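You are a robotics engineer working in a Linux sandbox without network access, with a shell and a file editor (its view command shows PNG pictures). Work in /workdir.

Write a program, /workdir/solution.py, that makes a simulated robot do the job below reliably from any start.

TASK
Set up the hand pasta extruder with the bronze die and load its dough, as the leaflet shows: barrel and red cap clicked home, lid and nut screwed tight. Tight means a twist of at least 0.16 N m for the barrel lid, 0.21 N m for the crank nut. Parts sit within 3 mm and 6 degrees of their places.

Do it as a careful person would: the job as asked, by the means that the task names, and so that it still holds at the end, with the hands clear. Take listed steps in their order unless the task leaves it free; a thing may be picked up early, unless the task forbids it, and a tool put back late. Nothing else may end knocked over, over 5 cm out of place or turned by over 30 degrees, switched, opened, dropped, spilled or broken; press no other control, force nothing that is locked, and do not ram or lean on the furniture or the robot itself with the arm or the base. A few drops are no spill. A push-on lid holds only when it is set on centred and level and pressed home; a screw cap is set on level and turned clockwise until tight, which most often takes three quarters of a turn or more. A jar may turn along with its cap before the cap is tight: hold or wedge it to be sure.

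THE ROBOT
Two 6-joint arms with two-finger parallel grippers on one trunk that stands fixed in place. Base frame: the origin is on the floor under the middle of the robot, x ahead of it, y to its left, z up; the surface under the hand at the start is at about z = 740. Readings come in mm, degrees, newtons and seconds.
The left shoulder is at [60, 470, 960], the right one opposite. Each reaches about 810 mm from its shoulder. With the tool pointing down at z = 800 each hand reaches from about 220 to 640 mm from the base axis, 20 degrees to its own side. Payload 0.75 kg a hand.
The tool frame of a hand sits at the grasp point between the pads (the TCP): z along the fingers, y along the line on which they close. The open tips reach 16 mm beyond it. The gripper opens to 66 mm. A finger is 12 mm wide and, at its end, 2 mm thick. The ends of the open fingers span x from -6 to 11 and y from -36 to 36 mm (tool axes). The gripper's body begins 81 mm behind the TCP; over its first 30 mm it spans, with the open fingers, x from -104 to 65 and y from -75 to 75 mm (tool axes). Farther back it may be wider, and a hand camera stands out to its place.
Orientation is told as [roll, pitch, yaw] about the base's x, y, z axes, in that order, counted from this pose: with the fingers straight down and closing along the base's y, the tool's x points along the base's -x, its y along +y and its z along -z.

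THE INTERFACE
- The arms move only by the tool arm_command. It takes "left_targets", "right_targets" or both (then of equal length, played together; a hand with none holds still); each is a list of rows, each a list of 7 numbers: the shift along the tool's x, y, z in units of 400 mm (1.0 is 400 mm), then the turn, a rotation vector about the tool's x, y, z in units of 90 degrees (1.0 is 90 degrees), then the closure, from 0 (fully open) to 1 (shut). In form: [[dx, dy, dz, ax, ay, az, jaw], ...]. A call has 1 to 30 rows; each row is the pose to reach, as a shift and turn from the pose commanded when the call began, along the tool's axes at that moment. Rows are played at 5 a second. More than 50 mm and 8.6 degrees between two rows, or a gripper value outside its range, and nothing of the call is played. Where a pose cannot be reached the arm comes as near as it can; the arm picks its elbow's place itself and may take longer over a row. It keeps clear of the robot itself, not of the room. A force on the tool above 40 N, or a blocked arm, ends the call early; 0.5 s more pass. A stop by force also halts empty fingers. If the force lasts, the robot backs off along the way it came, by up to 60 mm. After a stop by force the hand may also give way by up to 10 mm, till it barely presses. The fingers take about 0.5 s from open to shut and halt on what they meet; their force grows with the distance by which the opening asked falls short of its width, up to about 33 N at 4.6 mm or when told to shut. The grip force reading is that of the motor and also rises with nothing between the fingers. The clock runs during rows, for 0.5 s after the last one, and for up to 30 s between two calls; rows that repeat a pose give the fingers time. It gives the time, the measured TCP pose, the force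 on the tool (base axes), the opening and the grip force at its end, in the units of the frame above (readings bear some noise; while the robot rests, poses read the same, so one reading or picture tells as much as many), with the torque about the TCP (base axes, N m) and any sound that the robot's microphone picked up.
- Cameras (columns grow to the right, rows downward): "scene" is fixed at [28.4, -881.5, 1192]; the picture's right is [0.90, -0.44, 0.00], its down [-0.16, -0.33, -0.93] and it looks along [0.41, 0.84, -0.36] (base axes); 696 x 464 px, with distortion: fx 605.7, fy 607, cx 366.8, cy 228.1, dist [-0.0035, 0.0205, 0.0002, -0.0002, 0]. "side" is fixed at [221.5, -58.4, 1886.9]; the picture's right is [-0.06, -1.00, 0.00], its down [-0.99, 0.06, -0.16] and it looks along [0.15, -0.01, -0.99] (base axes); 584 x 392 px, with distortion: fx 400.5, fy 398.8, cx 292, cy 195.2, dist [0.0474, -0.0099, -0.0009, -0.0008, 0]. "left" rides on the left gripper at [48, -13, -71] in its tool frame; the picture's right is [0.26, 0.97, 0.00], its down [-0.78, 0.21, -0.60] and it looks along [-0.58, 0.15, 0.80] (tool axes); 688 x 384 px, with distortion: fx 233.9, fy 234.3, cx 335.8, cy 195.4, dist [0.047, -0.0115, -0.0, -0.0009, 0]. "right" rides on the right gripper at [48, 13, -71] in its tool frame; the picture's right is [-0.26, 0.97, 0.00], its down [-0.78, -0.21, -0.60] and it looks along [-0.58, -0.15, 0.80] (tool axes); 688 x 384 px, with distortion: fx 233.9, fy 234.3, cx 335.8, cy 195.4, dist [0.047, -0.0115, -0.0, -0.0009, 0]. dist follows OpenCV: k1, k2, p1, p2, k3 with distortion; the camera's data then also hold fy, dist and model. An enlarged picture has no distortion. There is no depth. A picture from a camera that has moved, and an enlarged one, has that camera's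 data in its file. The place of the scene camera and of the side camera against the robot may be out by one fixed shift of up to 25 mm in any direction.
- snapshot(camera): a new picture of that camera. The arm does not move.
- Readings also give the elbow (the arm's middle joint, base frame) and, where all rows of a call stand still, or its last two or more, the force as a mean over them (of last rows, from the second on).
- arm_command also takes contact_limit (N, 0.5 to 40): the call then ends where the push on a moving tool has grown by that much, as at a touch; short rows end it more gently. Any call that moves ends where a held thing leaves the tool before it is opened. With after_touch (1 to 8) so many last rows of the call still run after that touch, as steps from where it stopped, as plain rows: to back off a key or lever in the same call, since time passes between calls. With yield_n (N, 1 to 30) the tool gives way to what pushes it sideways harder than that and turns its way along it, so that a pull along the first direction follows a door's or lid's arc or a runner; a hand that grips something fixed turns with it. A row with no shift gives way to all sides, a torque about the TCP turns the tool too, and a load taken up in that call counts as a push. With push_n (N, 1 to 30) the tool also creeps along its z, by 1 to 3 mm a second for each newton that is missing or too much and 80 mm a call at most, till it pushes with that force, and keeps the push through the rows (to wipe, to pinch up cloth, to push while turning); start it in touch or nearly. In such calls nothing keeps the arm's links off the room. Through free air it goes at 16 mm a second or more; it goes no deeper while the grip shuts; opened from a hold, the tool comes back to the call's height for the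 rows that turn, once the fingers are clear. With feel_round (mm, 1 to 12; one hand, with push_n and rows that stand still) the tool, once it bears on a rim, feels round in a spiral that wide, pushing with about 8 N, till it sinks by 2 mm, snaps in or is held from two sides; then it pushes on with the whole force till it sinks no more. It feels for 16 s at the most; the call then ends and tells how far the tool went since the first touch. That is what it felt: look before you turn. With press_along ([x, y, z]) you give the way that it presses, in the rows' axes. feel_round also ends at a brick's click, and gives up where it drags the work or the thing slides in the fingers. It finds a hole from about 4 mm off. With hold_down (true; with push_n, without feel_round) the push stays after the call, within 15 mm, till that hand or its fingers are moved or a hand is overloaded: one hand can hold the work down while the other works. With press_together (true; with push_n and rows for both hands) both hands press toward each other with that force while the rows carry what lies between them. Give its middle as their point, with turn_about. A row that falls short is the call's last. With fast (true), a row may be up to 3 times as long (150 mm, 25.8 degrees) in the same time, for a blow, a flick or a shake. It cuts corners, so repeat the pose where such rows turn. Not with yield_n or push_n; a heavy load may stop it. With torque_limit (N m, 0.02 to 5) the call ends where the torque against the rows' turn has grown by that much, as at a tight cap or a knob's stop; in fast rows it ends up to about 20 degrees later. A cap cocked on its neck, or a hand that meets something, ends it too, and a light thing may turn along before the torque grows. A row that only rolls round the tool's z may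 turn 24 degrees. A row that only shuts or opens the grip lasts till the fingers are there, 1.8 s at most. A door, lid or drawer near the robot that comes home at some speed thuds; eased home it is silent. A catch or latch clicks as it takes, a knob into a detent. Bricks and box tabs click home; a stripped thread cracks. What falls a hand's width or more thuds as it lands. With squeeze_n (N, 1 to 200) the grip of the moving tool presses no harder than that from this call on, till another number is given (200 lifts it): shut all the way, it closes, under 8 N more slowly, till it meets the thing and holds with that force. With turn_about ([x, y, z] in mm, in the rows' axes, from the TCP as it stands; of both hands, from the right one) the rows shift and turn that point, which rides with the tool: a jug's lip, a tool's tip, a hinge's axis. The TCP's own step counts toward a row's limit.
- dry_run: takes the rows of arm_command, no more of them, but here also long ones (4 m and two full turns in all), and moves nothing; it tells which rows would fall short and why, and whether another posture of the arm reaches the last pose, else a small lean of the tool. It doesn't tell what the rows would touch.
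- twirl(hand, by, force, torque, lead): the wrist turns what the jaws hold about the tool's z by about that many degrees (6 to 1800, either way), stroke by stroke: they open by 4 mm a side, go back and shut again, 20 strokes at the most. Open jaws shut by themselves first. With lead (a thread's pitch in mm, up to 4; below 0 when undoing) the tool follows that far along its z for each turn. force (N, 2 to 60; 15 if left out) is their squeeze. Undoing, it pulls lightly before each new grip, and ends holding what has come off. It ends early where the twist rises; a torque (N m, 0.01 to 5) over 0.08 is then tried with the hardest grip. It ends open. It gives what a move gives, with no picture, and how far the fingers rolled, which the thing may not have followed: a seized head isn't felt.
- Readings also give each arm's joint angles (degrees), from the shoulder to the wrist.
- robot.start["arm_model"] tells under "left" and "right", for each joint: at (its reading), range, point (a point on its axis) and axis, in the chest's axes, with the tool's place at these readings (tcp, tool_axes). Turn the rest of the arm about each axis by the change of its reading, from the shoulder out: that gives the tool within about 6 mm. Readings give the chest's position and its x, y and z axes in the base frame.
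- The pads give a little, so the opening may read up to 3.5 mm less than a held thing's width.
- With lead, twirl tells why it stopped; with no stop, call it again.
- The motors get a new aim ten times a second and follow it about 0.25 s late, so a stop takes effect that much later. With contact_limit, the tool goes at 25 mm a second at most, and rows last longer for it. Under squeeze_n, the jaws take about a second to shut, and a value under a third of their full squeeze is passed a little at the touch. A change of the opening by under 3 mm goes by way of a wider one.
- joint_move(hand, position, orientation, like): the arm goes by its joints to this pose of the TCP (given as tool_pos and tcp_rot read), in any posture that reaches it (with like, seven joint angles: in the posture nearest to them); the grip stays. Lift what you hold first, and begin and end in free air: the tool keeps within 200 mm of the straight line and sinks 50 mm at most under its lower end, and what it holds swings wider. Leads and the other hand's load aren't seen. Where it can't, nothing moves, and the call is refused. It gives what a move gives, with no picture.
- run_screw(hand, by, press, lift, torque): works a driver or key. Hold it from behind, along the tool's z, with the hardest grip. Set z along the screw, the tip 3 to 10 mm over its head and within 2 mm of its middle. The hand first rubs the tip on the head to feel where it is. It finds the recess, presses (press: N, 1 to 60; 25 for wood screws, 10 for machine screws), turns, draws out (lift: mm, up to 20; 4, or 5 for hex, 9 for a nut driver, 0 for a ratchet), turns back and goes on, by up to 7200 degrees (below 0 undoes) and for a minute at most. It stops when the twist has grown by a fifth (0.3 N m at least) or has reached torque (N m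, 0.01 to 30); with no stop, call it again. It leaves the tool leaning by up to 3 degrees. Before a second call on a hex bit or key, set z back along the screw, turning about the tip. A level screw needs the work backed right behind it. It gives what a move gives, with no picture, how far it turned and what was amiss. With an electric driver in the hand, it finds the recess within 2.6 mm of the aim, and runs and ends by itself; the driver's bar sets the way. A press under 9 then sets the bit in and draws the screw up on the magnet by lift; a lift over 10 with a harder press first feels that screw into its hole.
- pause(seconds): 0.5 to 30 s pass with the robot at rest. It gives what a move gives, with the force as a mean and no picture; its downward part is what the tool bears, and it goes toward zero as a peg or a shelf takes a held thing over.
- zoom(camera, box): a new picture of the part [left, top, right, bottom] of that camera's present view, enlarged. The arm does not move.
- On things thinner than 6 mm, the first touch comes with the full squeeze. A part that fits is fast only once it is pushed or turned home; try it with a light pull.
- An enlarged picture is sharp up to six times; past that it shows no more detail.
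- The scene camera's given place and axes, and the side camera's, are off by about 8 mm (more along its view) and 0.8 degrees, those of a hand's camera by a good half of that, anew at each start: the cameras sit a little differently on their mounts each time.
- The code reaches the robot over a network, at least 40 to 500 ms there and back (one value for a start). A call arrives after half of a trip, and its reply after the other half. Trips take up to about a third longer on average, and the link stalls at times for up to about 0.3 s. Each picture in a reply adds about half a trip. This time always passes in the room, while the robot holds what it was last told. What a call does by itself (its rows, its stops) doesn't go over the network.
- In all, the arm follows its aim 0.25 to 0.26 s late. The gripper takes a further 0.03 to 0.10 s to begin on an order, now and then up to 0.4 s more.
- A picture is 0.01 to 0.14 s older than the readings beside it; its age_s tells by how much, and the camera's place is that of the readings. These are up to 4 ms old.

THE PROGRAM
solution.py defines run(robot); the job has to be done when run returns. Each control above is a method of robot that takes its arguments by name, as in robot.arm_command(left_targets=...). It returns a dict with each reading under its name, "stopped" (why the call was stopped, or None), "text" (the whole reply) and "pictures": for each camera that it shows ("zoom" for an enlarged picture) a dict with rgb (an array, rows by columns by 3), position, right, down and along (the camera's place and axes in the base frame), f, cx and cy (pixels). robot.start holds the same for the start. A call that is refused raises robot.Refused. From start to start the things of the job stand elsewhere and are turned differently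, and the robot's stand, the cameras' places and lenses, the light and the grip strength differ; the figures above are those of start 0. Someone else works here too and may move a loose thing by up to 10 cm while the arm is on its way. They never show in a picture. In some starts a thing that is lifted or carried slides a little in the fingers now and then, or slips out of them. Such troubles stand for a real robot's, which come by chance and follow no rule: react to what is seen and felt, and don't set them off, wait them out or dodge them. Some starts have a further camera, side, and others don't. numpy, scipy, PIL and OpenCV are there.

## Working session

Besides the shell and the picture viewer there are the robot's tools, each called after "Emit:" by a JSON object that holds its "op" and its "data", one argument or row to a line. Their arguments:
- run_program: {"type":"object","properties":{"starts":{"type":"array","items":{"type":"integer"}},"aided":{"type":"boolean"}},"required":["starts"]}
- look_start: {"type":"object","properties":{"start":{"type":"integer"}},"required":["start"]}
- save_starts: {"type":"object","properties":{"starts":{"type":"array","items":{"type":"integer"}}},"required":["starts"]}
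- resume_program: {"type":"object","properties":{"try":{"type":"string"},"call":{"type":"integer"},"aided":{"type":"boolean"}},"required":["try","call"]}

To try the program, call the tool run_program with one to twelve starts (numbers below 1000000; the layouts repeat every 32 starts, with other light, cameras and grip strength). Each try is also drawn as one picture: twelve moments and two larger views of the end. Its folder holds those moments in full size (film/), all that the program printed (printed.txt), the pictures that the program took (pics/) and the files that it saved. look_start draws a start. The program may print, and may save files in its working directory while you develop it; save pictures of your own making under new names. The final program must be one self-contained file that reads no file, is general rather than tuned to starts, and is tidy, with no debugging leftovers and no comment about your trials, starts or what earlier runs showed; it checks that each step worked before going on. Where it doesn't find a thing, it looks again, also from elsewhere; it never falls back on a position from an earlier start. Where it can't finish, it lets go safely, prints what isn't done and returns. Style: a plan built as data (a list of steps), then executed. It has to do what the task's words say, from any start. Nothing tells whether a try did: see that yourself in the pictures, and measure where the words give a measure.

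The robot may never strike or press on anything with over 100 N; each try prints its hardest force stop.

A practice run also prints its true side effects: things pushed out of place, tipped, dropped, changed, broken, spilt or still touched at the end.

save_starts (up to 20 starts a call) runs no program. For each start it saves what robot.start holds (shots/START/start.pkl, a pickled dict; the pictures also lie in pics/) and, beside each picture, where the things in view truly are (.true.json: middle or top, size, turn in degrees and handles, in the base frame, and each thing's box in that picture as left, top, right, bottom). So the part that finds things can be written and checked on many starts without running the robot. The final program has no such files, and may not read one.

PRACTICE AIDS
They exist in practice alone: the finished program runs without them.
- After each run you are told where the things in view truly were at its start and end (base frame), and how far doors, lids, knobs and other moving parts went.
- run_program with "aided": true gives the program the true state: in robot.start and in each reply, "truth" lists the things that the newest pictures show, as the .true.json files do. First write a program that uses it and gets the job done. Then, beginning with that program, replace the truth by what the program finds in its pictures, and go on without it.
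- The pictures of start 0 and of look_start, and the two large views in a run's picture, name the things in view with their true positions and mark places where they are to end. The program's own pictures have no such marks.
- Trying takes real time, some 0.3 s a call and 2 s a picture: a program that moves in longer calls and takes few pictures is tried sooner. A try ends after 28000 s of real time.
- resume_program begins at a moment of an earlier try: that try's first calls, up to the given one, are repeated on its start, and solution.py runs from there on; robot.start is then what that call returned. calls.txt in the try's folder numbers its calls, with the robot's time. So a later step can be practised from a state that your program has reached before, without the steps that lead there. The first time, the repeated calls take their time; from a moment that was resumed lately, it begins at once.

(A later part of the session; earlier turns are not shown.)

Emit:
{"op": "run_program", "data": {
  "starts": [12,13,14,15,16,17,18,19,6,7],
  "aided": true
}}

```text
start 12: the program ran to its end; ended at 3310 s after 1425 calls; force stops 0; side effects: none; picture: runs/050_start12/film.png
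truly, at the start (base frame, mm): small floured pan middle [366.0, 176.0, 750.0], turned -178.0 degrees; swing wire arm middle [416.0, 430.0, 751.0], turned 110.0 degrees; bronze rigatoni die middle [645.0, -265.0, 751.0], turned -74.0 degrees; hopper funnel middle [501.0, 140.0, 758.0], turned -79.0 degrees; feed auger middle [469.0, -217.0, 834.0], turned -131.0 degrees; extruder crank middle [393.0, -346.0, 751.0], turned -115.0 degrees; firm dough ball middle [601.0, 182.0, 762.0], turned 24.0 degrees; firm dough ball middle [605.0, 44.0, 754.0], turned -78.0 degrees; loop pusher middle [468.0, 289.0, 786.0], turned -152.0 degrees; post cap middle [315.0, 68.0, 748.0], turned 96.0 degrees; extruder barrel middle [589.0, -506.0, 815.0], turned -93.0 degrees; barrel lid middle [343.0, -466.0, 755.0], turned -92.0 degrees; crank nut middle [309.0, -80.0, 749.0], turned 98.0 degrees; steel spaghetti die middle [306.0, -165.0, 751.0], turned -90.0 degrees; extruder stand middle [481.0, -44.0, 785.0], turned -90.0 degrees; dough board middle [616.0, 230.0, 744.0], turned -125.0 degrees
truly, at the end (base frame, mm): small floured pan middle [464.0, -49.0, 764.0], turned 90.0 degrees; swing wire arm middle [410.0, 67.0, 801.0], turned 165.0 degrees; bronze rigatoni die middle [472.0, -50.0, 820.0], turned -56.0 degrees; hopper funnel middle [366.0, -106.0, 767.0], turned -74.0 degrees; feed auger middle [395.0, -248.0, 769.0], turned 95.0 degrees; extruder crank middle [297.0, -217.0, 769.0], turned 97.0 degrees; firm dough ball middle [404.0, -184.0, 758.0], turned 95.0 degrees; firm dough ball middle [449.0, -178.0, 759.0], turned 96.0 degrees; loop pusher middle [454.0, -153.0, 782.0], turned 99.0 degrees; post cap middle [471.0, 38.0, 821.0], turned 41.0 degrees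; extruder barrel middle [433.0, -217.0, 766.0], turned 97.0 degrees; barrel lid middle [359.0, -253.0, 769.0], turned -83.0 degrees; crank nut middle [304.0, -259.0, 768.0], turned -83.0 degrees; drying block middle [514.0, -351.0, 750.0], turned -92.0 degrees
Could not put the pusher on the dough: the pusher is not on its seat.

start 13: the program ran to its end; ended at 3302 s after 1194 calls; force stops 0; side effects: none; picture: runs/050_start13/film.png
truly, at the start (base frame, mm): small floured pan middle [338.0, 242.0, 750.0], turned -102.0 degrees; swing wire arm middle [341.0, 425.0, 751.0], turned 63.0 degrees; bronze rigatoni die middle [390.0, -147.0, 751.0], turned 78.0 degrees; hopper funnel middle [323.0, 102.0, 758.0], turned 154.0 degrees; feed auger middle [632.0, -246.0, 834.0], turned -10.0 degrees; extruder crank middle [405.0, -278.0, 751.0], turned -81.0 degrees; firm dough ball middle [590.0, 233.0, 754.0], turned 144.0 degrees; firm dough ball middle [639.0, 302.0, 754.0], turned -77.0 degrees; loop pusher middle [434.0, 383.0, 786.0], turned -106.0 degrees; post cap middle [304.0, 30.0, 748.0], turned -26.0 degrees; extruder barrel middle [653.0, -83.0, 796.0], turned 114.0 degrees; barrel lid middle [625.0, -11.0, 755.0], turned -177.0 degrees; crank nut middle [256.0, -329.0, 749.0], turned 77.0 degrees; extruder stand middle [481.0, 56.0, 785.0], turned -90.0 degrees; steel spaghetti die middle [306.0, -65.0, 751.0], turned -90.0 degrees; dough board middle [521.0, 365.0, 744.0], turned -90.0 degrees
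truly, at the end (base frame, mm): small floured pan middle [464.0, 48.0, 764.0], turned -90.0 degrees; swing wire arm middle [409.0, 167.0, 801.0], turned 165.0 degrees; bronze rigatoni die middle [471.0, 49.0, 820.0], turned 53.0 degrees; hopper funnel middle [404.0, 53.0, 932.0], turned 71.0 degrees; feed auger middle [470.0, 51.0, 926.0], turned -9.0 degrees; extruder crank middle [468.0, 97.0, 1018.0], turned 90.0 degrees; firm dough ball middle [590.0, 233.0, 754.0], turned 144.0 degrees; firm dough ball middle [639.0, 302.0, 754.0], turned -77.0 degrees; loop pusher middle [434.0, 383.0, 786.0], turned -106.0 degrees; post cap middle [471.0, 138.0, 821.0], turned -35.0 degrees; extruder barrel middle [443.0, 51.0, 892.0], turned 179.0 degrees; barrel lid middle [468.0, 53.0, 971.0], turned 112.0 degrees; crank nut middle [468.0, 54.0, 1017.0], turned 50.0 degrees; dough board middle [521.0, 365.0, 744.0], turned -90.0 degrees
Could not turn the crank and the wire arm to their places: the wire arm is not made out.

start 14: the program ran to its end; ended at 2174 s after 938 calls; force stops 0; side effects: hp block was pushed out of place; picture: runs/050_start14/film.png
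truly, at the start (base frame, mm): small floured pan middle [361.0, 309.0, 750.0], turned -82.0 degrees; swing wire arm middle [355.0, 436.0, 751.0], turned 165.0 degrees; bronze rigatoni die middle [302.0, 76.0, 751.0], turned 180.0 degrees; hopper funnel middle [513.0, 217.0, 758.0], turned 103.0 degrees; feed auger middle [585.0, -106.0, 834.0], turned 126.0 degrees; extruder crank middle [333.0, -271.0, 751.0], turned -104.0 degrees; firm dough ball middle [651.0, 298.0, 754.0], turned -159.0 degrees; firm dough ball middle [684.0, 424.0, 754.0], turned 89.0 degrees; loop pusher middle [522.0, 478.0, 786.0], turned 5.0 degrees; post cap middle [284.0, 215.0, 748.0], turned -15.0 degrees; extruder barrel middle [645.0, -335.0, 815.0], turned -43.0 degrees; barrel lid middle [387.0, -118.0, 755.0], turned -9.0 degrees; crank nut middle [330.0, -394.0, 749.0], turned 172.0 degrees; steel spaghetti die middle [306.0, -65.0, 751.0], turned -90.0 degrees; extruder stand middle [481.0, 56.0, 785.0], turned -90.0 degrees; drying block middle [531.0, -225.0, 750.0], turned -90.0 degrees
truly, at the end (base frame, mm): small floured pan middle [464.0, 49.0, 764.0], turned -90.0 degrees; swing wire arm middle [409.0, 166.0, 801.0], turned 166.0 degrees; bronze rigatoni die middle [472.0, 49.0, 820.0], turned -170.0 degrees; hopper funnel middle [469.0, -15.0, 932.0], turned 71.0 degrees; feed auger middle [470.0, 49.0, 925.0], turned 81.0 degrees; extruder crank middle [470.0, 92.0, 1019.0], turned 89.0 degrees; firm dough ball middle [468.0, -15.0, 861.0], turned -93.0 degrees; firm dough ball middle [469.0, -15.0, 890.0], turned 95.0 degrees; loop pusher middle [469.0, -15.0, 951.0], turned -91.0 degrees; post cap middle [471.0, 138.0, 821.0], turned -5.0 degrees; extruder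 barrel middle [470.0, 22.0, 892.0], turned -91.0 degrees; barrel lid middle [470.0, 48.0, 971.0], turned 4.0 degrees; crank nut middle [470.0, 49.0, 1017.0], turned 179.0 degrees; dough board middle [521.0, 365.0, 744.0], turned -90.0 degrees
The extruder is set up and loaded.

start 15: the program ran to its end; ended at 2780 s after 1215 calls; force stops 0; side effects: none; picture: runs/050_start15/film.png
truly, at the start (base frame, mm): small floured pan middle [367.0, 431.0, 750.0], turned -77.0 degrees; swing wire arm middle [443.0, 544.0, 751.0], turned 5.0 degrees; bronze rigatoni die middle [346.0, 89.0, 751.0], turned 174.0 degrees; hopper funnel middle [575.0, 280.0, 758.0], turned 65.0 degrees; feed auger middle [622.0, -56.0, 834.0], turned -5.0 degrees; extruder crank middle [419.0, -152.0, 751.0], turned -73.0 degrees; firm dough ball middle [377.0, 249.0, 754.0], turned -8.0 degrees; firm dough ball middle [495.0, 370.0, 754.0], turned -170.0 degrees; loop pusher middle [651.0, 415.0, 786.0], turned -126.0 degrees; post cap middle [521.0, -40.0, 748.0], turned 81.0 degrees; extruder barrel middle [554.0, -255.0, 821.0], turned -92.0 degrees; barrel lid middle [318.0, -116.0, 755.0], turned 101.0 degrees; crank nut middle [653.0, -238.0, 749.0], turned -76.0 degrees; steel spaghetti die middle [356.0, -15.0, 751.0], turned -90.0 degrees; dough board middle [571.0, 415.0, 744.0], turned -90.0 degrees; drying block middle [556.0, -184.0, 750.0], turned -92.0 degrees
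truly, at the end (base frame, mm): small floured pan middle [510.0, 99.0, 764.0], turned 90.0 degrees; swing wire arm middle [459.0, 216.0, 801.0], turned 166.0 degrees; bronze rigatoni die middle [522.0, 99.0, 820.0], turned -171.0 degrees; hopper funnel middle [518.0, 35.0, 932.0], turned 14.0 degrees; feed auger middle [520.0, 99.0, 925.0], turned -99.0 degrees; extruder crank middle [520.0, 142.0, 1019.0], turned 90.0 degrees; firm dough ball middle [520.0, 35.0, 891.0], turned 77.0 degrees; firm dough ball middle [521.0, 35.0, 861.0], turned -49.0 degrees; loop pusher middle [517.0, 34.0, 951.0], turned -93.0 degrees; post cap middle [521.0, 188.0, 821.0], turned 51.0 degrees; extruder barrel middle [520.0, 72.0, 892.0], turned -91.0 degrees; barrel lid middle [520.0, 98.0, 971.0], turned 129.0 degrees; crank nut middle [519.0, 99.0, 1017.0], turned 45.0 degrees
The extruder is set up and loaded.

start 16: the program ran to its end; ended at 1227 s after 451 calls; force stops 0; side effects: none; picture: runs/050_start16/film.png
truly, at the start (base frame, mm): small floured pan middle [480.0, 299.0, 750.0], turned -71.0 degrees; swing wire arm middle [505.0, 539.0, 751.0], turned 19.0 degrees; bronze rigatoni die middle [377.0, -166.0, 751.0], turned 58.0 degrees; hopper funnel middle [422.0, 68.0, 758.0], turned -125.0 degrees; feed auger middle [703.0, -107.0, 834.0], turned -105.0 degrees; extruder crank middle [532.0, -275.0, 751.0], turned -86.0 degrees; firm dough ball middle [404.0, 157.0, 754.0], turned -159.0 degrees; firm dough ball middle [689.0, 213.0, 754.0], turned -102.0 degrees; loop pusher middle [756.0, 378.0, 786.0], turned 46.0 degrees; post cap middle [420.0, -5.0, 748.0], turned 162.0 degrees; extruder barrel middle [731.0, -342.0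, 815.0], turned 49.0 degrees; barrel lid middle [484.0, -172.0, 755.0], turned -86.0 degrees; crank nut middle [614.0, -363.0, 749.0], turned 90.0 degrees; steel spaghetti die middle [406.0, -65.0, 751.0], turned -90.0 degrees; extruder stand middle [581.0, 56.0, 785.0], turned -90.0 degrees
truly, at the end (base frame, mm): small floured pan middle [563.0, 49.0, 764.0], turned 91.0 degrees; swing wire arm middle [509.0, 166.0, 801.0], turned 166.0 degrees; bronze rigatoni die middle [572.0, 50.0, 820.0], turned 34.0 degrees; hopper funnel middle [570.0, -14.0, 932.0], turned 26.0 degrees; feed auger middle [693.0, -9.0, 759.0], turned 176.0 degrees; extruder crank middle [531.0, -271.0, 751.0], turned -84.0 degrees; firm dough ball middle [404.0, 157.0, 754.0], turned -159.0 degrees; firm dough ball middle [689.0, 213.0, 754.0], turned -102.0 degrees; loop pusher middle [756.0, 378.0, 786.0], turned 46.0 degrees; post cap middle [571.0, 138.0, 821.0], turned 157.0 degrees; extruder barrel middle [570.0, 23.0, 892.0], turned -89.0 degrees; barrel lid middle [484.0, -172.0, 755.0], turned -86.0 degrees; crank nut middle [614.0, -363.0, 749.0], turned 90.0 degrees
Could not lower the auger into the barrel: there is no way to grip the auger.

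start 17: the program ran to its end; ended at 2037 s after 891 calls; force stops 0; side effects: none; picture: runs/050_start17/film.png
truly, at the start (base frame, mm): small floured pan middle [315.0, 222.0, 750.0], turned -8.0 degrees; swing wire arm middle [309.0, 441.0, 751.0], turned -121.0 degrees; bronze rigatoni die middle [296.0, -188.0, 751.0], turned -14.0 degrees; hopper funnel middle [551.0, 426.0, 758.0], turned 91.0 degrees; feed auger middle [310.0, -322.0, 834.0], turned -25.0 degrees; extruder crank middle [413.0, -346.0, 751.0], turned -81.0 degrees; firm dough ball middle [474.0, 492.0, 754.0], turned 122.0 degrees; firm dough ball middle [399.0, 238.0, 755.0], turned 12.0 degrees; loop pusher middle [562.0, 205.0, 786.0], turned 159.0 degrees; post cap middle [504.0, 168.0, 748.0], turned -85.0 degrees; extruder barrel middle [653.0, -401.0, 815.0], turned 14.0 degrees; barrel lid middle [299.0, -33.0, 755.0], turned -59.0 degrees; crank nut middle [517.0, -147.0, 749.0], turned -12.0 degrees; extruder stand middle [481.0, 6.0, 785.0], turned -90.0 degrees; steel spaghetti die middle [306.0, -115.0, 751.0], turned -90.0 degrees; dough board middle [455.0, 280.0, 744.0], turned -100.0 degrees
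truly, at the end (base frame, mm): small floured pan middle [462.0, 0.0, 764.0], turned -90.0 degrees; swing wire arm middle [409.0, 117.0, 801.0], turned 165.0 degrees; bronze rigatoni die middle [471.0, 0.0, 820.0], turned 10.0 degrees; hopper funnel middle [469.0, -65.0, 932.0], turned 105.0 degrees; feed auger middle [471.0, -1.0, 925.0], turned 171.0 degrees; extruder crank middle [471.0, 43.0, 1018.0], turned 90.0 degrees; firm dough ball middle [468.0, -65.0, 861.0], turned 14.0 degrees; firm dough ball middle [469.0, -66.0, 891.0], turned -84.0 degrees; loop pusher middle [469.0, -64.0, 951.0], turned -91.0 degrees; post cap middle [471.0, 88.0, 821.0], turned -110.0 degrees; extruder barrel middle [470.0, -28.0, 892.0], turned -91.0 degrees; barrel lid middle [470.0, -1.0, 970.0], turned 20.0 degrees; crank nut middle [470.0, 0.0, 1017.0], turned 90.0 degrees; dough board middle [455.0, 280.0, 744.0], turned -100.0 degrees
The extruder is set up and loaded.

start 18: the program ran to its end; ended at 683 s after 227 calls; force stops 0; side effects: none; picture: runs/050_start18/film.png
truly, at the start (base frame, mm): small floured pan middle [364.0, 184.0, 750.0], turned -176.0 degrees; swing wire arm middle [391.0, 396.0, 751.0], turned -69.0 degrees; bronze rigatoni die middle [371.0, -91.0, 751.0], turned -161.0 degrees; hopper funnel middle [596.0, 124.0, 758.0], turned 159.0 degrees; feed auger middle [468.0, -492.0, 834.0], turned 123.0 degrees; extruder crank middle [430.0, -294.0, 751.0], turned -107.0 degrees; firm dough ball middle [504.0, 147.0, 754.0], turned 104.0 degrees; firm dough ball middle [654.0, 55.0, 754.0], turned 180.0 degrees; loop pusher middle [664.0, 226.0, 786.0], turned -129.0 degrees; post cap middle [403.0, -5.0,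 748.0], turned 57.0 degrees; extruder barrel middle [701.0, -495.0, 766.0], turned -120.0 degrees; barrel lid middle [713.0, -266.0, 755.0], turned -127.0 degrees; crank nut middle [350.0, -7.0, 749.0], turned 7.0 degrees; steel spaghetti die middle [356.0, -165.0, 751.0], turned -90.0 degrees; extruder stand middle [531.0, -44.0, 785.0], turned -90.0 degrees; dough board middle [571.0, 265.0, 744.0], turned -90.0 degrees
truly, at the end (base frame, mm): small floured pan middle [513.0, -51.0, 764.0], turned -90.0 degrees; swing wire arm middle [459.0, 66.0, 801.0], turned 166.0 degrees; bronze rigatoni die middle [521.0, -49.0, 820.0], turned -166.0 degrees; hopper funnel middle [596.0, 124.0, 758.0], turned 159.0 degrees; feed auger middle [468.0, -492.0, 834.0], turned 123.0 degrees; extruder crank middle [430.0, -294.0, 751.0], turned -107.0 degrees; firm dough ball middle [504.0, 147.0, 754.0], turned 104.0 degrees; firm dough ball middle [654.0, 55.0, 754.0], turned 180.0 degrees; loop pusher middle [664.0, 226.0, 786.0], turned -129.0 degrees; post cap middle [521.0, 38.0, 821.0], turned 32.0 degrees; extruder barrel middle [701.0, -495.0, 766.0], turned -120.0 degrees; barrel lid middle [713.0, -266.0, 755.0], turned -127.0 degrees; crank nut middle [350.0, -7.0, 749.0], turned 7.0 degrees
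Could not click the barrel into the ring: there is no way to grip the barrel.

start 19: the program ran to its end; ended at 2116 s after 932 calls; force stops 0; side effects: none; picture: runs/050_start19/film.png
truly, at the start (base frame, mm): small floured pan middle [387.0, 342.0, 750.0], turned -93.0 degrees; swing wire arm middle [325.0, 514.0, 751.0], turned 31.0 degrees; bronze rigatoni die middle [307.0, 83.0, 751.0], turned 86.0 degrees; hopper funnel middle [670.0, 333.0, 758.0], turned 76.0 degrees; feed auger middle [292.0, -227.0, 834.0], turned 131.0 degrees; extruder crank middle [374.0, -310.0, 751.0], turned -99.0 degrees; firm dough ball middle [465.0, 225.0, 754.0], turned -128.0 degrees; firm dough ball middle [569.0, 254.0, 754.0], turned 116.0 degrees; loop pusher middle [670.0, 243.0, 786.0], turned -23.0 degrees; post cap middle [346.0, 159.0, 748.0], turned -140.0 degrees; extruder barrel middle [546.0, -411.0, 815.0], turned 14.0 degrees; barrel lid middle [390.0, -162.0, 755.0], turned 39.0 degrees; crank nut middle [639.0, -323.0, 749.0], turned 97.0 degrees; steel spaghetti die middle [306.0, -65.0, 751.0], turned -90.0 degrees; dough board middle [521.0, 365.0, 744.0], turned -90.0 degrees; extruder stand middle [481.0, 56.0, 785.0], turned -90.0 degrees
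truly, at the end (base frame, mm): small floured pan middle [462.0, 49.0, 764.0], turned -90.0 degrees; swing wire arm middle [409.0, 166.0, 801.0], turned 166.0 degrees; bronze rigatoni die middle [470.0, 49.0, 820.0], turned 86.0 degrees; hopper funnel middle [468.0, -15.0, 932.0], turned 11.0 degrees; feed auger middle [470.0, 49.0, 925.0], turned 82.0 degrees; extruder crank middle [469.0, 92.0, 1019.0], turned 91.0 degrees; firm dough ball middle [469.0, -17.0, 861.0], turned 11.0 degrees; firm dough ball middle [468.0, -16.0, 890.0], turned -140.0 degrees; loop pusher middle [252.0, 53.0, 756.0], turned 105.0 degrees; post cap middle [471.0, 138.0, 821.0], turned 0.0 degrees; extruder barrel middle [470.0, 22.0, 892.0], turned -91.0 degrees; barrel lid middle [469.0, 48.0, 971.0], turned 157.0 degrees; crank nut middle [469.0, 49.0, 1017.0], turned -104.0 degrees; dough board middle [521.0, 365.0, 744.0], turned -90.0 degrees
Could not put the pusher on the dough: there is no way to grip the pusher.

start 6: the program ran to its end; ended at 2481 s after 998 calls; force stops 0; side effects: none; picture: runs/050_start6/film.png
truly, at the start (base frame, mm): small floured pan middle [380.0, 230.0, 750.0], turned -79.0 degrees; swing wire arm middle [371.0, 399.0, 751.0], turned -124.0 degrees; bronze rigatoni die middle [337.0, 37.0, 751.0], turned -150.0 degrees; hopper funnel middle [729.0, 267.0, 758.0], turned 65.0 degrees; feed auger middle [623.0, -17.0, 834.0], turned 116.0 degrees; extruder crank middle [312.0, -288.0, 751.0], turned -76.0 degrees; firm dough ball middle [615.0, 109.0, 754.0], turned 140.0 degrees; firm dough ball middle [653.0, 225.0, 754.0], turned -90.0 degrees; loop pusher middle [579.0, 449.0, 786.0], turned -26.0 degrees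; post cap middle [271.0, 191.0, 748.0], turned 83.0 degrees; extruder barrel middle [443.0, -482.0, 766.0], turned 144.0 degrees; barrel lid middle [420.0, -218.0, 755.0], turned -4.0 degrees; crank nut middle [411.0, -343.0, 749.0], turned 13.0 degrees; steel spaghetti die middle [306.0, -115.0, 751.0], turned -90.0 degrees; extruder stand middle [481.0, 6.0, 785.0], turned -90.0 degrees; dough board middle [521.0, 315.0, 744.0], turned -90.0 degrees
truly, at the end (base frame, mm): small floured pan middle [463.0, -1.0, 764.0], turned -90.0 degrees; swing wire arm middle [409.0, 117.0, 801.0], turned 166.0 degrees; bronze rigatoni die middle [470.0, 0.0, 820.0], turned -144.0 degrees; hopper funnel middle [469.0, -65.0, 932.0], turned -1.0 degrees; feed auger middle [470.0, -1.0, 925.0], turned 82.0 degrees; extruder crank middle [468.0, 42.0, 1019.0], turned 90.0 degrees; firm dough ball middle [471.0, -66.0, 890.0], turned 126.0 degrees; firm dough ball middle [469.0, -65.0, 861.0], turned -120.0 degrees; loop pusher middle [466.0, -64.0, 950.0], turned -92.0 degrees; post cap middle [471.0, 88.0, 821.0], turned 69.0 degrees; extruder barrel middle [470.0, -28.0, 892.0], turned -90.0 degrees; barrel lid middle [469.0, -2.0, 971.0], turned -78.0 degrees; crank nut middle [469.0, -1.0, 1017.0], turned 53.0 degrees
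The extruder is set up and loaded.

start 7: the program ran to its end; ended at 2592 s after 1082 calls; force stops 0; side effects: none; picture: runs/050_start7/film.png
truly, at the start (base frame, mm): small floured pan middle [375.0, 212.0, 750.0], turned -75.0 degrees; swing wire arm middle [352.0, 379.0, 751.0], turned -160.0 degrees; bronze rigatoni die middle [343.0, -347.0, 751.0], turned -166.0 degrees; hopper funnel middle [508.0, 465.0, 758.0], turned -154.0 degrees; feed auger middle [605.0, -206.0, 834.0], turned 51.0 degrees; extruder crank middle [444.0, -335.0, 751.0], turned -101.0 degrees; firm dough ball middle [522.0, 313.0, 762.0], turned 63.0 degrees; firm dough ball middle [665.0, 111.0, 754.0], turned 142.0 degrees; loop pusher middle [633.0, 216.0, 786.0], turned -66.0 degrees; post cap middle [370.0, 104.0, 748.0], turned -25.0 degrees; extruder barrel middle [691.0, -373.0, 815.0], turned 168.0 degrees; barrel lid middle [432.0, -217.0, 755.0], turned -73.0 degrees; crank nut middle [347.0, -230.0, 749.0], turned -116.0 degrees; steel spaghetti die middle [356.0, -115.0, 751.0], turned -90.0 degrees; extruder stand middle [531.0, 6.0, 785.0], turned -90.0 degrees; dough board middle [539.0, 285.0, 744.0], turned -110.0 degrees
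truly, at the end (base frame, mm): small floured pan middle [512.0, -2.0, 764.0], turned 90.0 degrees; swing wire arm middle [460.0, 117.0, 801.0], turned 165.0 degrees; bronze rigatoni die middle [522.0, 0.0, 820.0], turned 127.0 degrees; hopper funnel middle [519.0, -65.0, 932.0], turned 57.0 degrees; feed auger middle [521.0, -1.0, 925.0], turned -8.0 degrees; extruder crank middle [520.0, 44.0, 1018.0], turned 91.0 degrees; firm dough ball middle [521.0, -64.0, 862.0], turned 127.0 degrees; firm dough ball middle [521.0, -64.0, 891.0], turned 74.0 degrees; loop pusher middle [520.0, -65.0, 952.0], turned 88.0 degrees; post cap middle [521.0, 88.0, 821.0], turned -100.0 degrees; extruder barrel middle [520.0, -27.0, 892.0], turned -91.0 degrees; barrel lid middle [520.0, -1.0, 970.0], turned 125.0 degrees; crank nut middle [520.0, 1.0, 1017.0], turned -179.0 degrees
Could not check the whole extruder: the crank is not made out.
```

```bash
cd /workdir; tools/sm 050 | cut -c1-900
```

```text
050_start6 2481.2 cpu 292.7 | look-over 146, lay-bronze 135 [(left hand): held thing left tool@go>travel], screw-lid 265, put-crank 150, screw-nut 651, stbar-uprigh 156
050_start7 2591.8 cpu 342.8 | look-over 138, screw-lid 287, screw-nut 577, put-pusher 293 [pusher is not on its seat@verify x2], check-whole 342 [crank is not made out@align>sight_swing x7]
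050_start12 3310.2 cpu 1036.8 | look-over 136, slide-pan 127 [pan has slipped@fetch>take>check_hold], screw-lid 228, screw-nut 515, stbar-uprigh 197, put-pusher 1226 [pusher is not on its seat@verify x4; pusher is not found@find_again x3]
050_start13 3301.9 cpu 591.3 | look-over 166, find-parts 210, click-red 133 [cap is not between fingers@fetch>take>grasp], click-barrel 219, set-funnel 400 [funnel does not go on@get_past x2], lower-auger 215, screw-lid 292, screw-nut 673, turn-crank 458 [wire arm is not made out@sight_swing x7]
050_start14 2173.7 cpu 262.9 | look-over 138, click-barrel 194 [barrel has slipped@fetch>take>check_hold], screw-lid 181, screw-nut 690
050_start15 2779.9 cpu 360.2 | look-over 137, click-barrel 159 [barrel jams@insert], lower-auger 284 [auger has slipped@check_hold], screw-lid 210, put-crank 150 [crank is not between fingers@offer>fetch>take>grasp], screw-nut 805, stbar-uprigh 160
050_start16 1227.1 cpu 314.1 | look-over 139, click-red 130 [cap is not between fingers@fetch>take>grasp], click-barrel 320 [right arm does not reach@go>travel>way_to; right arm does not reach@bring>glide>trace x2], lower-auger 56 [there is no way to grip auger@fetch x7]
050_start17 2036.8 cpu 240.2 | look-over 139, lower-auger 120, screw-lid 204, screw-nut 553
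050_start18 683.3 cpu 476.7 | look-over 133, click-barrel 0 [there is no way to grip barrel@fetch x7]
050_start19 2115.8 cpu 315.4 | look-over 131, slide-pan 110 [pan is not on its seat@verify], lay-bronze 109 [die is not between fingers@fetch>take>grasp], screw-lid 176, screw-nut 580, put-pusher 145 [(left hand): held thing left tool@h>set_down>lower>go>travel; there is no way to grip pusher@fetch x6]
```

```bash
cd /workdir && tools/st 050_12 "stand the barrel" | grep -E "plumb|TEXT" | sed 's/  */ /g' | cut -c1-120 | tail -8;  tools/st 050_12 "put the pusher" | grep -vE "guess|check " | sed 's/  */ /g' | cut -c1-170 | head -70
```

```text
plumb [-4.7 0.3] nut[467, -51, 1017] y-156 t1
plumb [-4.7 -0.2] nut[467, -51, 1017] y-156 t1
plumb [-5.3 -0.2] nut[466, -51, 1017] y-156 t1
plumb [-3.8 1.2] nut[468, -50, 1017] y-156 t1
plumb [-5.4 -0.6] nut[467, -52, 1017] y-156 t1
plumb [-4.5 -1.2] nut[467, -51, 1017] y-156 t1
plumb [0.4 0.1] nut[471, -49, 1017] y-154 t1
plumb [0.2 2 ] nut[471, -49, 1017] y-154 t1
 978 2068 267.1 STEP put the pusher on the dough
fetch pusher inf 1.75 [307.7 -10 ] 0.00 None 
sight pusher [-1.1 -0.1 0.5 0.4 -0.4 0.3] 0.92 1 1
take pusher left tilt 0.00 moved [-1.8 -0.8 0.5 0.4 -0.4 0.3]
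close in [2.5 -1.6 1.5]
close in [0.3 0.4 -1 ]
sight pusher [0.9 -0.9 -1.7 0.3 -0.2 -0.9] 0.88 1 1
sight pusher [0 0.1 -0.3 0.1 0 0 ] 0.88 1 1
set down [-0.3 -2 1.2 -0.2 0.1 0.1]
fetch pusher 1.03 
sight pusher [-1.5 -0.4 2.2 0.6 -0.1 0.6] 0.88 1 1
take pusher right tilt 20.00 moved [-1.6 -1.4 2.2 0.6 -0.1 0.6]
close in [-0.2 1.2 1 ]
1001 2131 270.3 sight pusher [0 0.5 -0.4 0.4 -0.6 0.4] 0.87 1 1
1005 2143.7 271.2 sight pusher [-0.3 0 0.7 0 -0.2 -0.1] 0.80 1 1
1009 2146.1 276.4 measure pusher [-0.1 -1 -3.2 0.9 1.1 1.7] sup 0.64 0.71 0.74 lean 0.2
1010 2154.6 276.6 peck 46 36.27 [0.4 1.4 0 0 -0.1 0 ] offset [0 0.]
1013 2154.6 281.3 measure pusher [0.3 0.4 -0.1 0.1 -0.3 0.1] sup 0.65 0.74 0.74 lean 0.2
1014 2163.3 281.6 peck 18 10.17 [0.4 -0.6 0 0.1 0 -0.1] offset [0 0.]
1017 2163.3 283.6 measure pusher [-0.6 -0.4 -0.2 -0.1 0.6 -0.5] sup 0.78 0.80 lean 0.3
1021 2167.9 286.1 measure pusher [-0.6 0.2 0.3 0 0.4 0.4] sup 0.69 0.81 lean 0.3
1021 2167.9 286.4 down [-1.5 -0.3 2 -0.1 0.5 0.3]
1026 2175.2 293.2 measure pusher [0.3 -0.2 1 -1.5 -9.7 -0.3] sup 0.38 0.53 0.62 0.84 lean 0.4
1026 2175.2 293.5 VERIFY pusher [0.5 -0.1 1 -1.6 -9.7 -0.3] 2.84 0.84 pusher[463, -113, 951] y87 t11
1032 2196.4 300.1 measure pusher [3.8 1.8 0.1 -0.6 -11 0.2] sup 0.32 0.33 0.38 0.61 lean 0.1
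1032 2196.4 300.2 VERIFY pusher [3.2 1 -0.3 -0.3 -11 0.4] 2.44 0.61 pusher[463, -113, 951] y87 t11
1033 2196.4 300.3 TROUBLE the pusher is not on its seat @ __call__>verify
1033 2196.4 300.8 fetch pusher 1.28 [0 0 3.]
1036 2211.9 300.9 sight pusher [-3.1 -0.8 3.1 -1.1 0.3 -1.4] 0.90 1 1
1036 2211.9 300.9 take pusher right tilt 20.00 moved [-2.6 1.4 3.2 -1.1 0.3 -1.4]
1038 2216.8 300.9 close in [0.5 -0.8 -0.7]
1041 2220.4 301 sight pusher [1.9 -2 -1 -1.6 -0.4 -0.3] 0.90 1 1
1043 2226 301.5 sight pusher [-0.1 -0.1 0 -0.1 0.1 0 ] 0.92 1 1
1047 2229.8 306.5 measure pusher [-0.1 -1.2 -1.4 0.7 0.1 1.6] sup 0.69 0.69 0.71 lean 0.2
1048 2238.3 306.9 peck 46 37.25 [-1.3 -0.3 0 0 0.2 0.1] offset [0 0.]
1051 2238.3 309.9 measure pusher [-0.4 0.2 0.1 0.1 0.3 -0.5] sup 0.63 0.78 lean 0.2
1052 2245.4 310.2 peck 18 9.11 [0.3 0.8 0 0 -0.1 0.2] offset [0 0.]
1055 2245.4 313.5 measure pusher [0.4 -0.3 -0.5 -0.1 0 1 ] sup 0.75 0.76 lean 0.3
1059 2251.3 316 measure pusher [-0.3 0.7 -0.7 0.3 0.5 -0.4] sup 0.61 0.81 lean 0.3
1059 2251.3 316.3 down [0.6 0.7 2.2 0.1 0.4 -0.3]
1064 2258.8 322.8 measure pusher [-6.5 0.2 -3.3 -1.3 1.6 -1.5] sup 0.28 0.50 0.60 0.65 lean 0.4
1064 2258.8 323.1 VERIFY pusher [-6.4 -0.1 -3.3 -1.3 1.5 -1.7] 2.76 0.65 pusher[464, -113, 951] y87 t10
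1070 2281 329.1 measure pusher [5.2 -3.5 -2.7 -1.2 -10.2 0 ] sup 0.35 0.34 0.36 0.49 lean 0.3
1070 2281 329.2 VERIFY pusher [4.8 -3.6 -2.3 -1.1 -10.1 -0.3] 2.46 0.49 pusher[464, -113, 951] y87 t10
1071 2281 329.3 TROUBLE the pusher is not on its seat @ __call__>verify
1074 2294.9 329.9 sight pusher [0.3 3.7 -3.7 2.6 0 4.9] 0.36 5 1
1076 2297.7 330.7 sight pusher [0.9 2.4 -4.2 3.2 0.2 2.4] 0.43 5 1
1089 2354.6 377.2 sight pusher [2.8 -4.1 -0.7 0 0.1 -1.6] 0.40 1 1
1129 2443.4 407.1 sight pusher [-1.4 3.2 -0.1 1.9 2.4 -3 ] 0.28 1 1
1131 2448.4 407.5 sight pusher [5.8 -12 -2.2 -2.3 -0.2 8.4] 0.09 1 1
1132 2448.4 466.8 TROUBLE the pusher is not found @ __call__>seek>find_again
1134 2482.5 467.5 sight pusher [-11.9 7.5 2.5 3.2 14.5 12.1] 0.44 5 1
1136 2485.3 468.3 sight pusher [-3.6 4.7 2.6 2 9.4 3.2] 0.36 5 1
1143 2502.7 469.7 TEXT arm_command right joints allow a turn about the tool's z of: [100, -240] | heard: pop, thud, thud
1148 2543.9 525.4 sight pusher [2.5 1.8 -1 -5.5 9.9 -1.9] 0.81 1 1
1152 2550.5 525.9 sight pusher [-0.2 -0.4 0 -0.8 1.2 0.1] 0.79 2 2
1152 2550.5 526.4 fetch pusher 5.80 
1154 2558.1 526.7 sight pusher [-0.9 -0.7 0.7 -2.4 0.4 0.4] 0.71 1 1
1154 2558.1 526.7 take pusher right tilt 70.00 moved [-0.4 0 3 -2.4 0.4 0.4]
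1156 2563 526.7 close in [0.1 -6 -4 ]
1158 2567.5 526.7 close in [0.9 -3.1 -3.1]
1160 2571.9 526.7 close in [0.6 -2.3 -0.7]
1163 2576.6 526.8 sight pusher [0.5 -0.3 0 0.4 -0.6 -0.4] 0.81 1 1
1168 2595.3 528.4 sight pusher [-0.2 -0.1 0 -0.1 0.3 0.9] 0.82 1 1
1172 2597.5 531.5 measure pusher [0.5 -0.7 -0.2 -1.1 0.2 -0.8] sup 0.78 0.77 lean 0.2
1173 2604.1 531.8 peck 46 38.17 [2.1 -0.3 0 0 -0.1 -0.2] offset [0 0.]
1176 2604.1 537.5 measure pusher [1.3 0 1.2 0.3 -0.3 -0.2] sup 0.73 0.70 0.74 lean 2.2
1180 2612.7 540.9 measure pusher [-0.1 0.2 -0.3 -0.1 -0.1 0.2] sup 0.76 0.78 lean 2.3
1181 2619.5 541.3 peck 46 37.28 [-0.1 -0.3 0 -0.1 -0.1 0.1] offset [-1 0.1]
1184 2619.5 544.3 measure pusher [-1.8 0.8 -0.9 0.3 0.1 0.3] sup 0.78 0.76 lean 2.0
```

```bash
cd /workdir && for d in runs/050_start{6,7,12,14,15,17} runs/049_start{9,10,11}; do echo "== $d $(grep -o 'calibrated \[[^]]*\]' $d/log.txt)"; f=$(ls $d/pics/*.true.json 2>/dev/null | tail -1); grep -E "VERIFY (second ball|pusher)|  down|take pusher" $d/log.txt | awk '/VERIFY second/{p=1} p' | head -9 | sed 's/TRUE//g; s/  */ /g; s/z \[[^]]*\]//g; s/moved.*//; s/\.0\b//g' | cut -d' ' -f4- | cut -c1-130; done; ls runs/050_start12 runs/050_start12/pics | head -20
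```

```text
== runs/050_start6 calibrated [468.8   2. ]
252.3 VERIFY second ball [-1.8 -0.8 -0.3 0. -0. 0. ] True [537, 56, 1098] yaw 179 tilt 25  [469, -65, 861] yaw -120 tilt 1 
252.8 take pusher left tilt 80.00 
273.8 down [ 0.7 -0.4 1.8 -0.1 -0.8 -0.1]
280.7 VERIFY pusher [ 0.4 0.7 -0.4 -0.3 -2.1 0.6] 0.63 0.65 pusher[466, -64, 950] y-92 t3
== runs/050_start7 calibrated [520.5   0.6]
193.3 VERIFY second ball [-0.7 -1.8 3.9 0. -0. -0. ] True [520, -66, 891] yaw 75 tilt 56  [664, 109, 801] yaw 143 tilt 0 
194.5 take pusher left tilt 20.00 
195.9 take pusher right tilt 40.00 
214.1 down [ 0.2 -0.5 1.7 0. 0. -0.3]
218.4 VERIFY pusher [ 0.4 -0.5 1.5 4. -2.8 -0.5] 1.67 0.71 pusher[517, -68, 952] y87 t5
221.6 VERIFY pusher [ 0.6 -0.7 1.2 4.1 -2.7 -0.8] 1.70 0.75 pusher[517, -68, 952] y87 t5
222.3 take pusher right tilt 40.00 
238.3 down [ 0.7 -1.4 1.5 -0.2 -0.1 -0.3]
247 VERIFY pusher [-4.6 1.3 -5.9 6.4 6.3 0.9] 2.92 0.46 pusher[517, -68, 952] y88 t5
== runs/050_start12 calibrated [471.1 -45.3]
267.1 VERIFY second ball [0.7 0.3 0.5 0. 0. 0. ] True [600, 181, 810] yaw 24 tilt 0  [470, -114, 861] yaw -130 tilt 0 
268.5 take pusher left tilt 0.00 
270.2 take pusher right tilt 20.00 
down [-1.5 -0.3 2. -0.1 0.5 0.3]
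VERIFY pusher [ 0.5 -0.1 1. -1.6 -9.7 -0.3] 2.84 0.84 pusher[463, -113, 951] y87 t11
VERIFY pusher [ 3.2 1. -0.3 -0.3 -11. 0.4] 2.44 0.61 pusher[463, -113, 951] y87 t11
take pusher right tilt 20.00 
down [ 0.6 0.7 2.2 0.1 0.4 -0.3]
VERIFY pusher [-6.4 -0.1 -3.3 -1.3 1.5 -1.7] 2.76 0.65 pusher[464, -113, 951] y87 t10
== runs/050_start14 calibrated [475.1  51.5]
226.8 VERIFY second ball [-0.5 0.3 3. 0. -0. 0. ] True [470, -14, 890] yaw 96 tilt 128  [684, 424, 803] yaw 89 tilt 0 
227.4 take pusher left tilt 55.00 
245.3 down [ 0.5 1.1 -0.4 1.3 -0.7 0.5]
248.5 VERIFY pusher [ 0.2 1. -0.5 0.4 0.1 1.3] 0.45 0.79 pusher[469, -15, 951] y-91 t1
== runs/050_start15 calibrated [522.3  95.5]
VERIFY second ball [ 1.1 -0.7 2.8 0. 0. 0. ] True [429, 200, 998] yaw -149 tilt 52  [521, 35, 861] yaw -46 tilt 53 
take pusher left tilt 50.00 
down [-0.3 1.2 0.9 1.4 -0.1 -1.2]
VERIFY pusher [-0.2 0.8 0.5 1.9 -1.6 -1.2] 0.64 0.72 pusher[517, 34, 951] y-93 t3
== runs/050_start17 calibrated [466.5   3.1]
198.4 VERIFY second ball [-1.6 -1.6 3.2 0. 0. 0. ] True [398, 238, 804] yaw 12 tilt 54  [469, -66, 891] yaw -84 tilt 126 
198.8 take pusher left tilt 70.00 
219 down [ 0.1 0.6 2.2 0.4 -0.7 0.1]
227.4 VERIFY pusher [-0.5 1.1 0.9 0.7 -0.5 0.3] 0.59 0.69 pusher[469, -64, 951] y-91 t0
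== runs/049_start9 calibrated [468.5 -47.3]
211.5 VERIFY second ball [-1.1 -0. -1. 0. 0. 0. ] True [470, -113, 861] yaw 29 tilt 0  [586, 115, 801] yaw 14 tilt 1 
212.4 take pusher left tilt 0.00 
213.7 take pusher right tilt 20.00 
231.2 down [ 1. -0. 1. -0.1 -0.1 1.3]
233.5 VERIFY pusher [-0.5 0.6 1.4 0.2 1.3 1.2] 0.62 0.78 pusher[470, -114, 952] y-90 t0
== runs/049_start10 calibrated [524.2 -63. ]
194.8 VERIFY second ball [-1.3 -0.2 1.4 0. 0. 0. ] True [520, -115, 891] yaw 45 tilt 17  [685, 171, 806] yaw 101 tilt 0 
195.6 take pusher left tilt 30.00 
198.4 take pusher right tilt 30.00 
212.7 down [-0.1 0.9 -0.5 0.3 0.3 0.1]
214.8 VERIFY pusher [-0.6 0.9 -0.2 -0. 0.2 -0.7] 0.45 0.83 pusher[522, -114, 950] y92 t0
== runs/049_start11 calibrated [567.7  44. ]
VERIFY second ball [ 2.6 -2.7 3.7 0. 0. 0. ] True [386, 144, 805] yaw 160 tilt 1  [572, -16, 892] yaw 148 tilt 44 
take pusher left tilt 75.00 
down [ 1.3 -1. 1.7 -0.2 -1.4 0. ]
VERIFY pusher [ 5.4 -2.4 -4.6 -4.2 -2.6 0.2] 2.89 0.52 pusher[573, -12, 952] y-94 t5
VERIFY pusher [ 9.5 2.1 -2.7 0.1 -5.7 -8.6] 3.88 0.44 pusher[573, -12, 952] y-94 t5
take pusher right tilt 70.00 
down [ 2.6 -0.8 1.3 -1. -1.9 0.2]
VERIFY pusher [-5. -0.3 2.7 -2.8 0.4 -1.9] 2.20 0.66 pusher[573, -13, 952] y-91 t4
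VERIFY pusher [ 0.1 0.4 1. -1.5 4.3 0.4] 1.54 0.75 pusher[573, -13, 952] y-91 t4
runs/050_start12:
calls.txt
ck
film
film.png
log.txt
moves.pkl
o
pics
printed.txt
solution.py
trace.txt
views.pkl

runs/050_start12/pics:
000_left.json
000_left.png
000_right.json
000_right.png
000_scene.json
```

```bash
cd /workdir && for d in runs/050_start{6,7,12,14,15,17,19} runs/049_start{9,10,11}; do echo "== ${d:5}"; awk '/STEP load the first/{p=1} /STEP put the pusher/{p=0} p' $d/log.txt | grep -E "VERIFY|  down|take" | sed 's/TRUE//g; s/  */ /g; s/z \[[^]]*\]//g; s/moved.*//; s/\.0\b//g; s/yaw [-0-9]*//g; s/.*True//; s/.*take//; s/.*down/down/' | tr '\n' ' ' | sed 's/  */ /g' | cut -c1-400; echo; done
```

```text
== 050_start6
 first ball left tilt 55.00 down [ 1.4 -0.5 -4.6 0.4 -0.5 0.9] [469, -66, 861] tilt 1 [615, 109, 754] tilt 0 second ball left tilt 55.00 down [ 0.2 -1. -8.3 0.3 -0.4 1. ] [537, 56, 1098] tilt 25 [469, -65, 861] tilt 1 

== 050_start7
 first ball left tilt 65.00 down [-1.9 -0.2 -8.5 0.3 -0.1 0.1] [522, -65, 863] tilt 44 [665, 111, 754] tilt 0 second ball left tilt 40.00 second ball right tilt 25.00 down [-1. -0.4 -8.2 -0.4 -0.1 0. ] [520, -66, 891] tilt 56 [664, 109, 801] tilt 0 

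== 050_start12
 first ball left tilt 30.00 first ball right tilt 10.00 down [ -2. 0.3 -11.1 -0.3 -0. -1.2] [601, 182, 762] tilt 0 [469, -114, 861] tilt 0 second ball left tilt 10.00 second ball right tilt 10.00 down [ -1.6 1.1 -10.2 -0.1 -0.2 0.3] [600, 181, 810] tilt 0 [470, -114, 861] tilt 0 

== 050_start14
 first ball left tilt 45.00 down [ 0.4 -1. -10.7 0.2 -0.1 0.2] [469, -16, 861] tilt 1 [684, 424, 754] tilt 0 second ball left tilt 40.00 down [-1. 0.4 -9.2 0.3 -0.5 1.1] [470, -14, 890] tilt 128 [684, 424, 803] tilt 0 

== 050_start15
 first ball left tilt 40.00 down [ -1.3 2. -11.7 0.3 0.1 -0.2] [377, 249, 754] tilt 0 [521, 35, 862] tilt 50 second ball left tilt 40.00 down [ -0.9 0.5 -11.8 0.4 -0.1 -0.1] [429, 200, 998] tilt 52 [521, 35, 861] tilt 53 

== 050_start17
 first ball left tilt 50.00 down [-0.7 1.9 -8.2 0.4 -0. 0.2] [399, 238, 755] tilt 54 [468, -64, 863] tilt 65 second ball left tilt 50.00 down [ -0.3 1.6 -10.2 0.3 -0.2 -0.1] [398, 238, 804] tilt 54 [469, -66, 891] tilt 126 

== 050_start19
 first ball left tilt 40.00 down [ 1.4 -0.5 -14. 0.3 0.4 -0.3] [469, -17, 861] tilt 1 [569, 254, 754] tilt 0 second ball left tilt 40.00 down [ 0.7 -0.3 -11.2 0.2 -0.2 0.3] [468, -16, 890] tilt 1 [549, 179, 1062] tilt 48 

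== 049_start9
 first ball left tilt 5.00 first ball right tilt 10.00 down [ -0.1 1.6 -11.4 -0. 0.1 -0.5] [469, -113, 861] tilt 0 [584, 116, 754] tilt 0 second ball left tilt 15.00 second ball right tilt 10.00 down [ -1.5 0.8 -10.7 -0. -0.2 0.3] [470, -113, 861] tilt 0 [586, 115, 801] tilt 1 

== 049_start10
 first ball left tilt 5.00 first ball right tilt 15.00 down [ -2. -0.1 -16.5 -0.2 0.5 -0.4] [520, -116, 861] tilt 1 [685, 172, 754] tilt 0 second ball left tilt 35.00 second ball right tilt 15.00 down [ -2.2 -1.3 -14.2 -0.4 1. -1.4] [520, -115, 891] tilt 17 [685, 171, 806] tilt 0 

== 049_start11
 first ball left tilt 60.00 down [ 0.1 0.3 -10.2 0.2 -0.3 1.1] [386, 144, 754] tilt 0 [568, -14, 862] tilt 53 second ball right tilt 40.00 down [ 0.8 1. -9. -1.3 -0.7 1.6] [386, 144, 805] tilt 1 [572, -16, 892] tilt 44 
```

```bash
cd /workdir && tools/st 050_13 "find the parts" | grep -E "barrel" | sed 's/  */ /g' | cut -c1-150 | tail -8;  tools/st 050_13 "click the barrel" | grep -vE "guess|check " | sed 's/  */ /g' | cut -c1-150 | head -60
```

```text
guess barrel [658.4 -96.9 740 ] 0.27 [658.4 -117.9 815 ] 55.00
guess barrel [655.9 -139.4 740 ] 0.27 [652.9 -121.4 824.9] 55.00
check barrel 0.03 0.91
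sight barrel [0.7 3.4 -0.5 -0.8 -1.8 2.1] 0.43 1 1
check barrel 0.01 0.97
sight barrel [0.5 0.1 1.7 0.3 1 0.7] 0.56 1 1
check barrel 0.01 0.96
sight barrel [-0.8 -1 3.5 -0.5 1.2 0.1] 0.87 1 1
 264 729.1 243.6 STEP click the barrel into the ring
fetch barrel 8.56 [463.1 -378.2] 5.95 None 
sight barrel [1.1 0.3 -0.7 0.1 0 0.3] 0.94 1 1
take barrel right tilt 95.00 moved [0.9 0.4 -0.5 0.1 0 0.3]
close in [0.8 -0.3 1.9]
sight barrel [-1.5 -1 0.6 -0.3 0.6 -0.2] 0.90 1 1
sight barrel [-0.1 0.1 0 -0.2 0 0.1] 0.98 1 1
set down [1.1 0.5 -0.1 0.1 0 0.1]
fetch barrel inf 9.94 [374.8 -159 ] 45.00 -115.00 
sight barrel [3.2 0.4 0.6 0 0.3 -0.1] 0.93 1 1
take barrel right tilt 60.00 moved [3 0.4 0.5 0 0.3 -0.1]
close in [0.3 1 -1.5]
sight barrel [-0.3 0.3 -0.5 0 -0.5 -0.1] 0.94 1 1
sight barrel [0 -0.3 -0.1 -0.1 0 -0.3] 0.94 1 1
set down [0.4 -1.5 0.9 -0.6 0 0 ]
pivot -115.00 [2.4 0.1 7.4] 48.80 3.20
sight barrel [-4.4 5.1 -1.2 2.2 1.2 -5.4] 0.54 1 1
sight barrel [-5.2 3.7 -2.3 0.4 0.6 -0.9] 0.57 15 2
sight barrel [-0.4 -0.3 0.5 0 0.1 0.5] 0.64 1 1
sight barrel [-0.4 -0.4 0.5 0 0.1 1.7] 0.71 15 2
measure barrel [-0.7 -1.4 0.5 0 -0.1 0.6] sup 0.74 0.76 lean 0.5
peck 14 2.01 [-0.8 -0.3 0 -0.2 0.2 0.1] offset [0 0.]
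measure barrel [0.3 -0.3 -0.3 -0.2 0.1 0.4] sup 0.69 0.73 0.72 lean 0.4
measure barrel [-0.5 0.2 0 0 0.1 0.1] sup 0.70 0.73 0.72 lean 0.1
down [-0.8 0 -0.1 -0.1 -0.1 0 ]
press 12 [-0.5 0.4 -0.1 0 0 0 ]
press 16 [-1 -0.2 0 0 0.2 0 ]
press 20 [0.1 0.6 -0.4 -0.2 -0.3 -0.2]
press 26 [-1.2 0.4 0.1 0.2 0.3 -0.3]
measure barrel [-0.1 -0.5 0 -0.2 -0.1 -0.1] sup 0.70 0.69 0.69 0.70 lean 0.3
VERIFY barrel [-0.1 -0.5 0 -0.2 -0.1 -0.1] 0.21 0.70 barrel[464, 24, 892] y-105 t0
```

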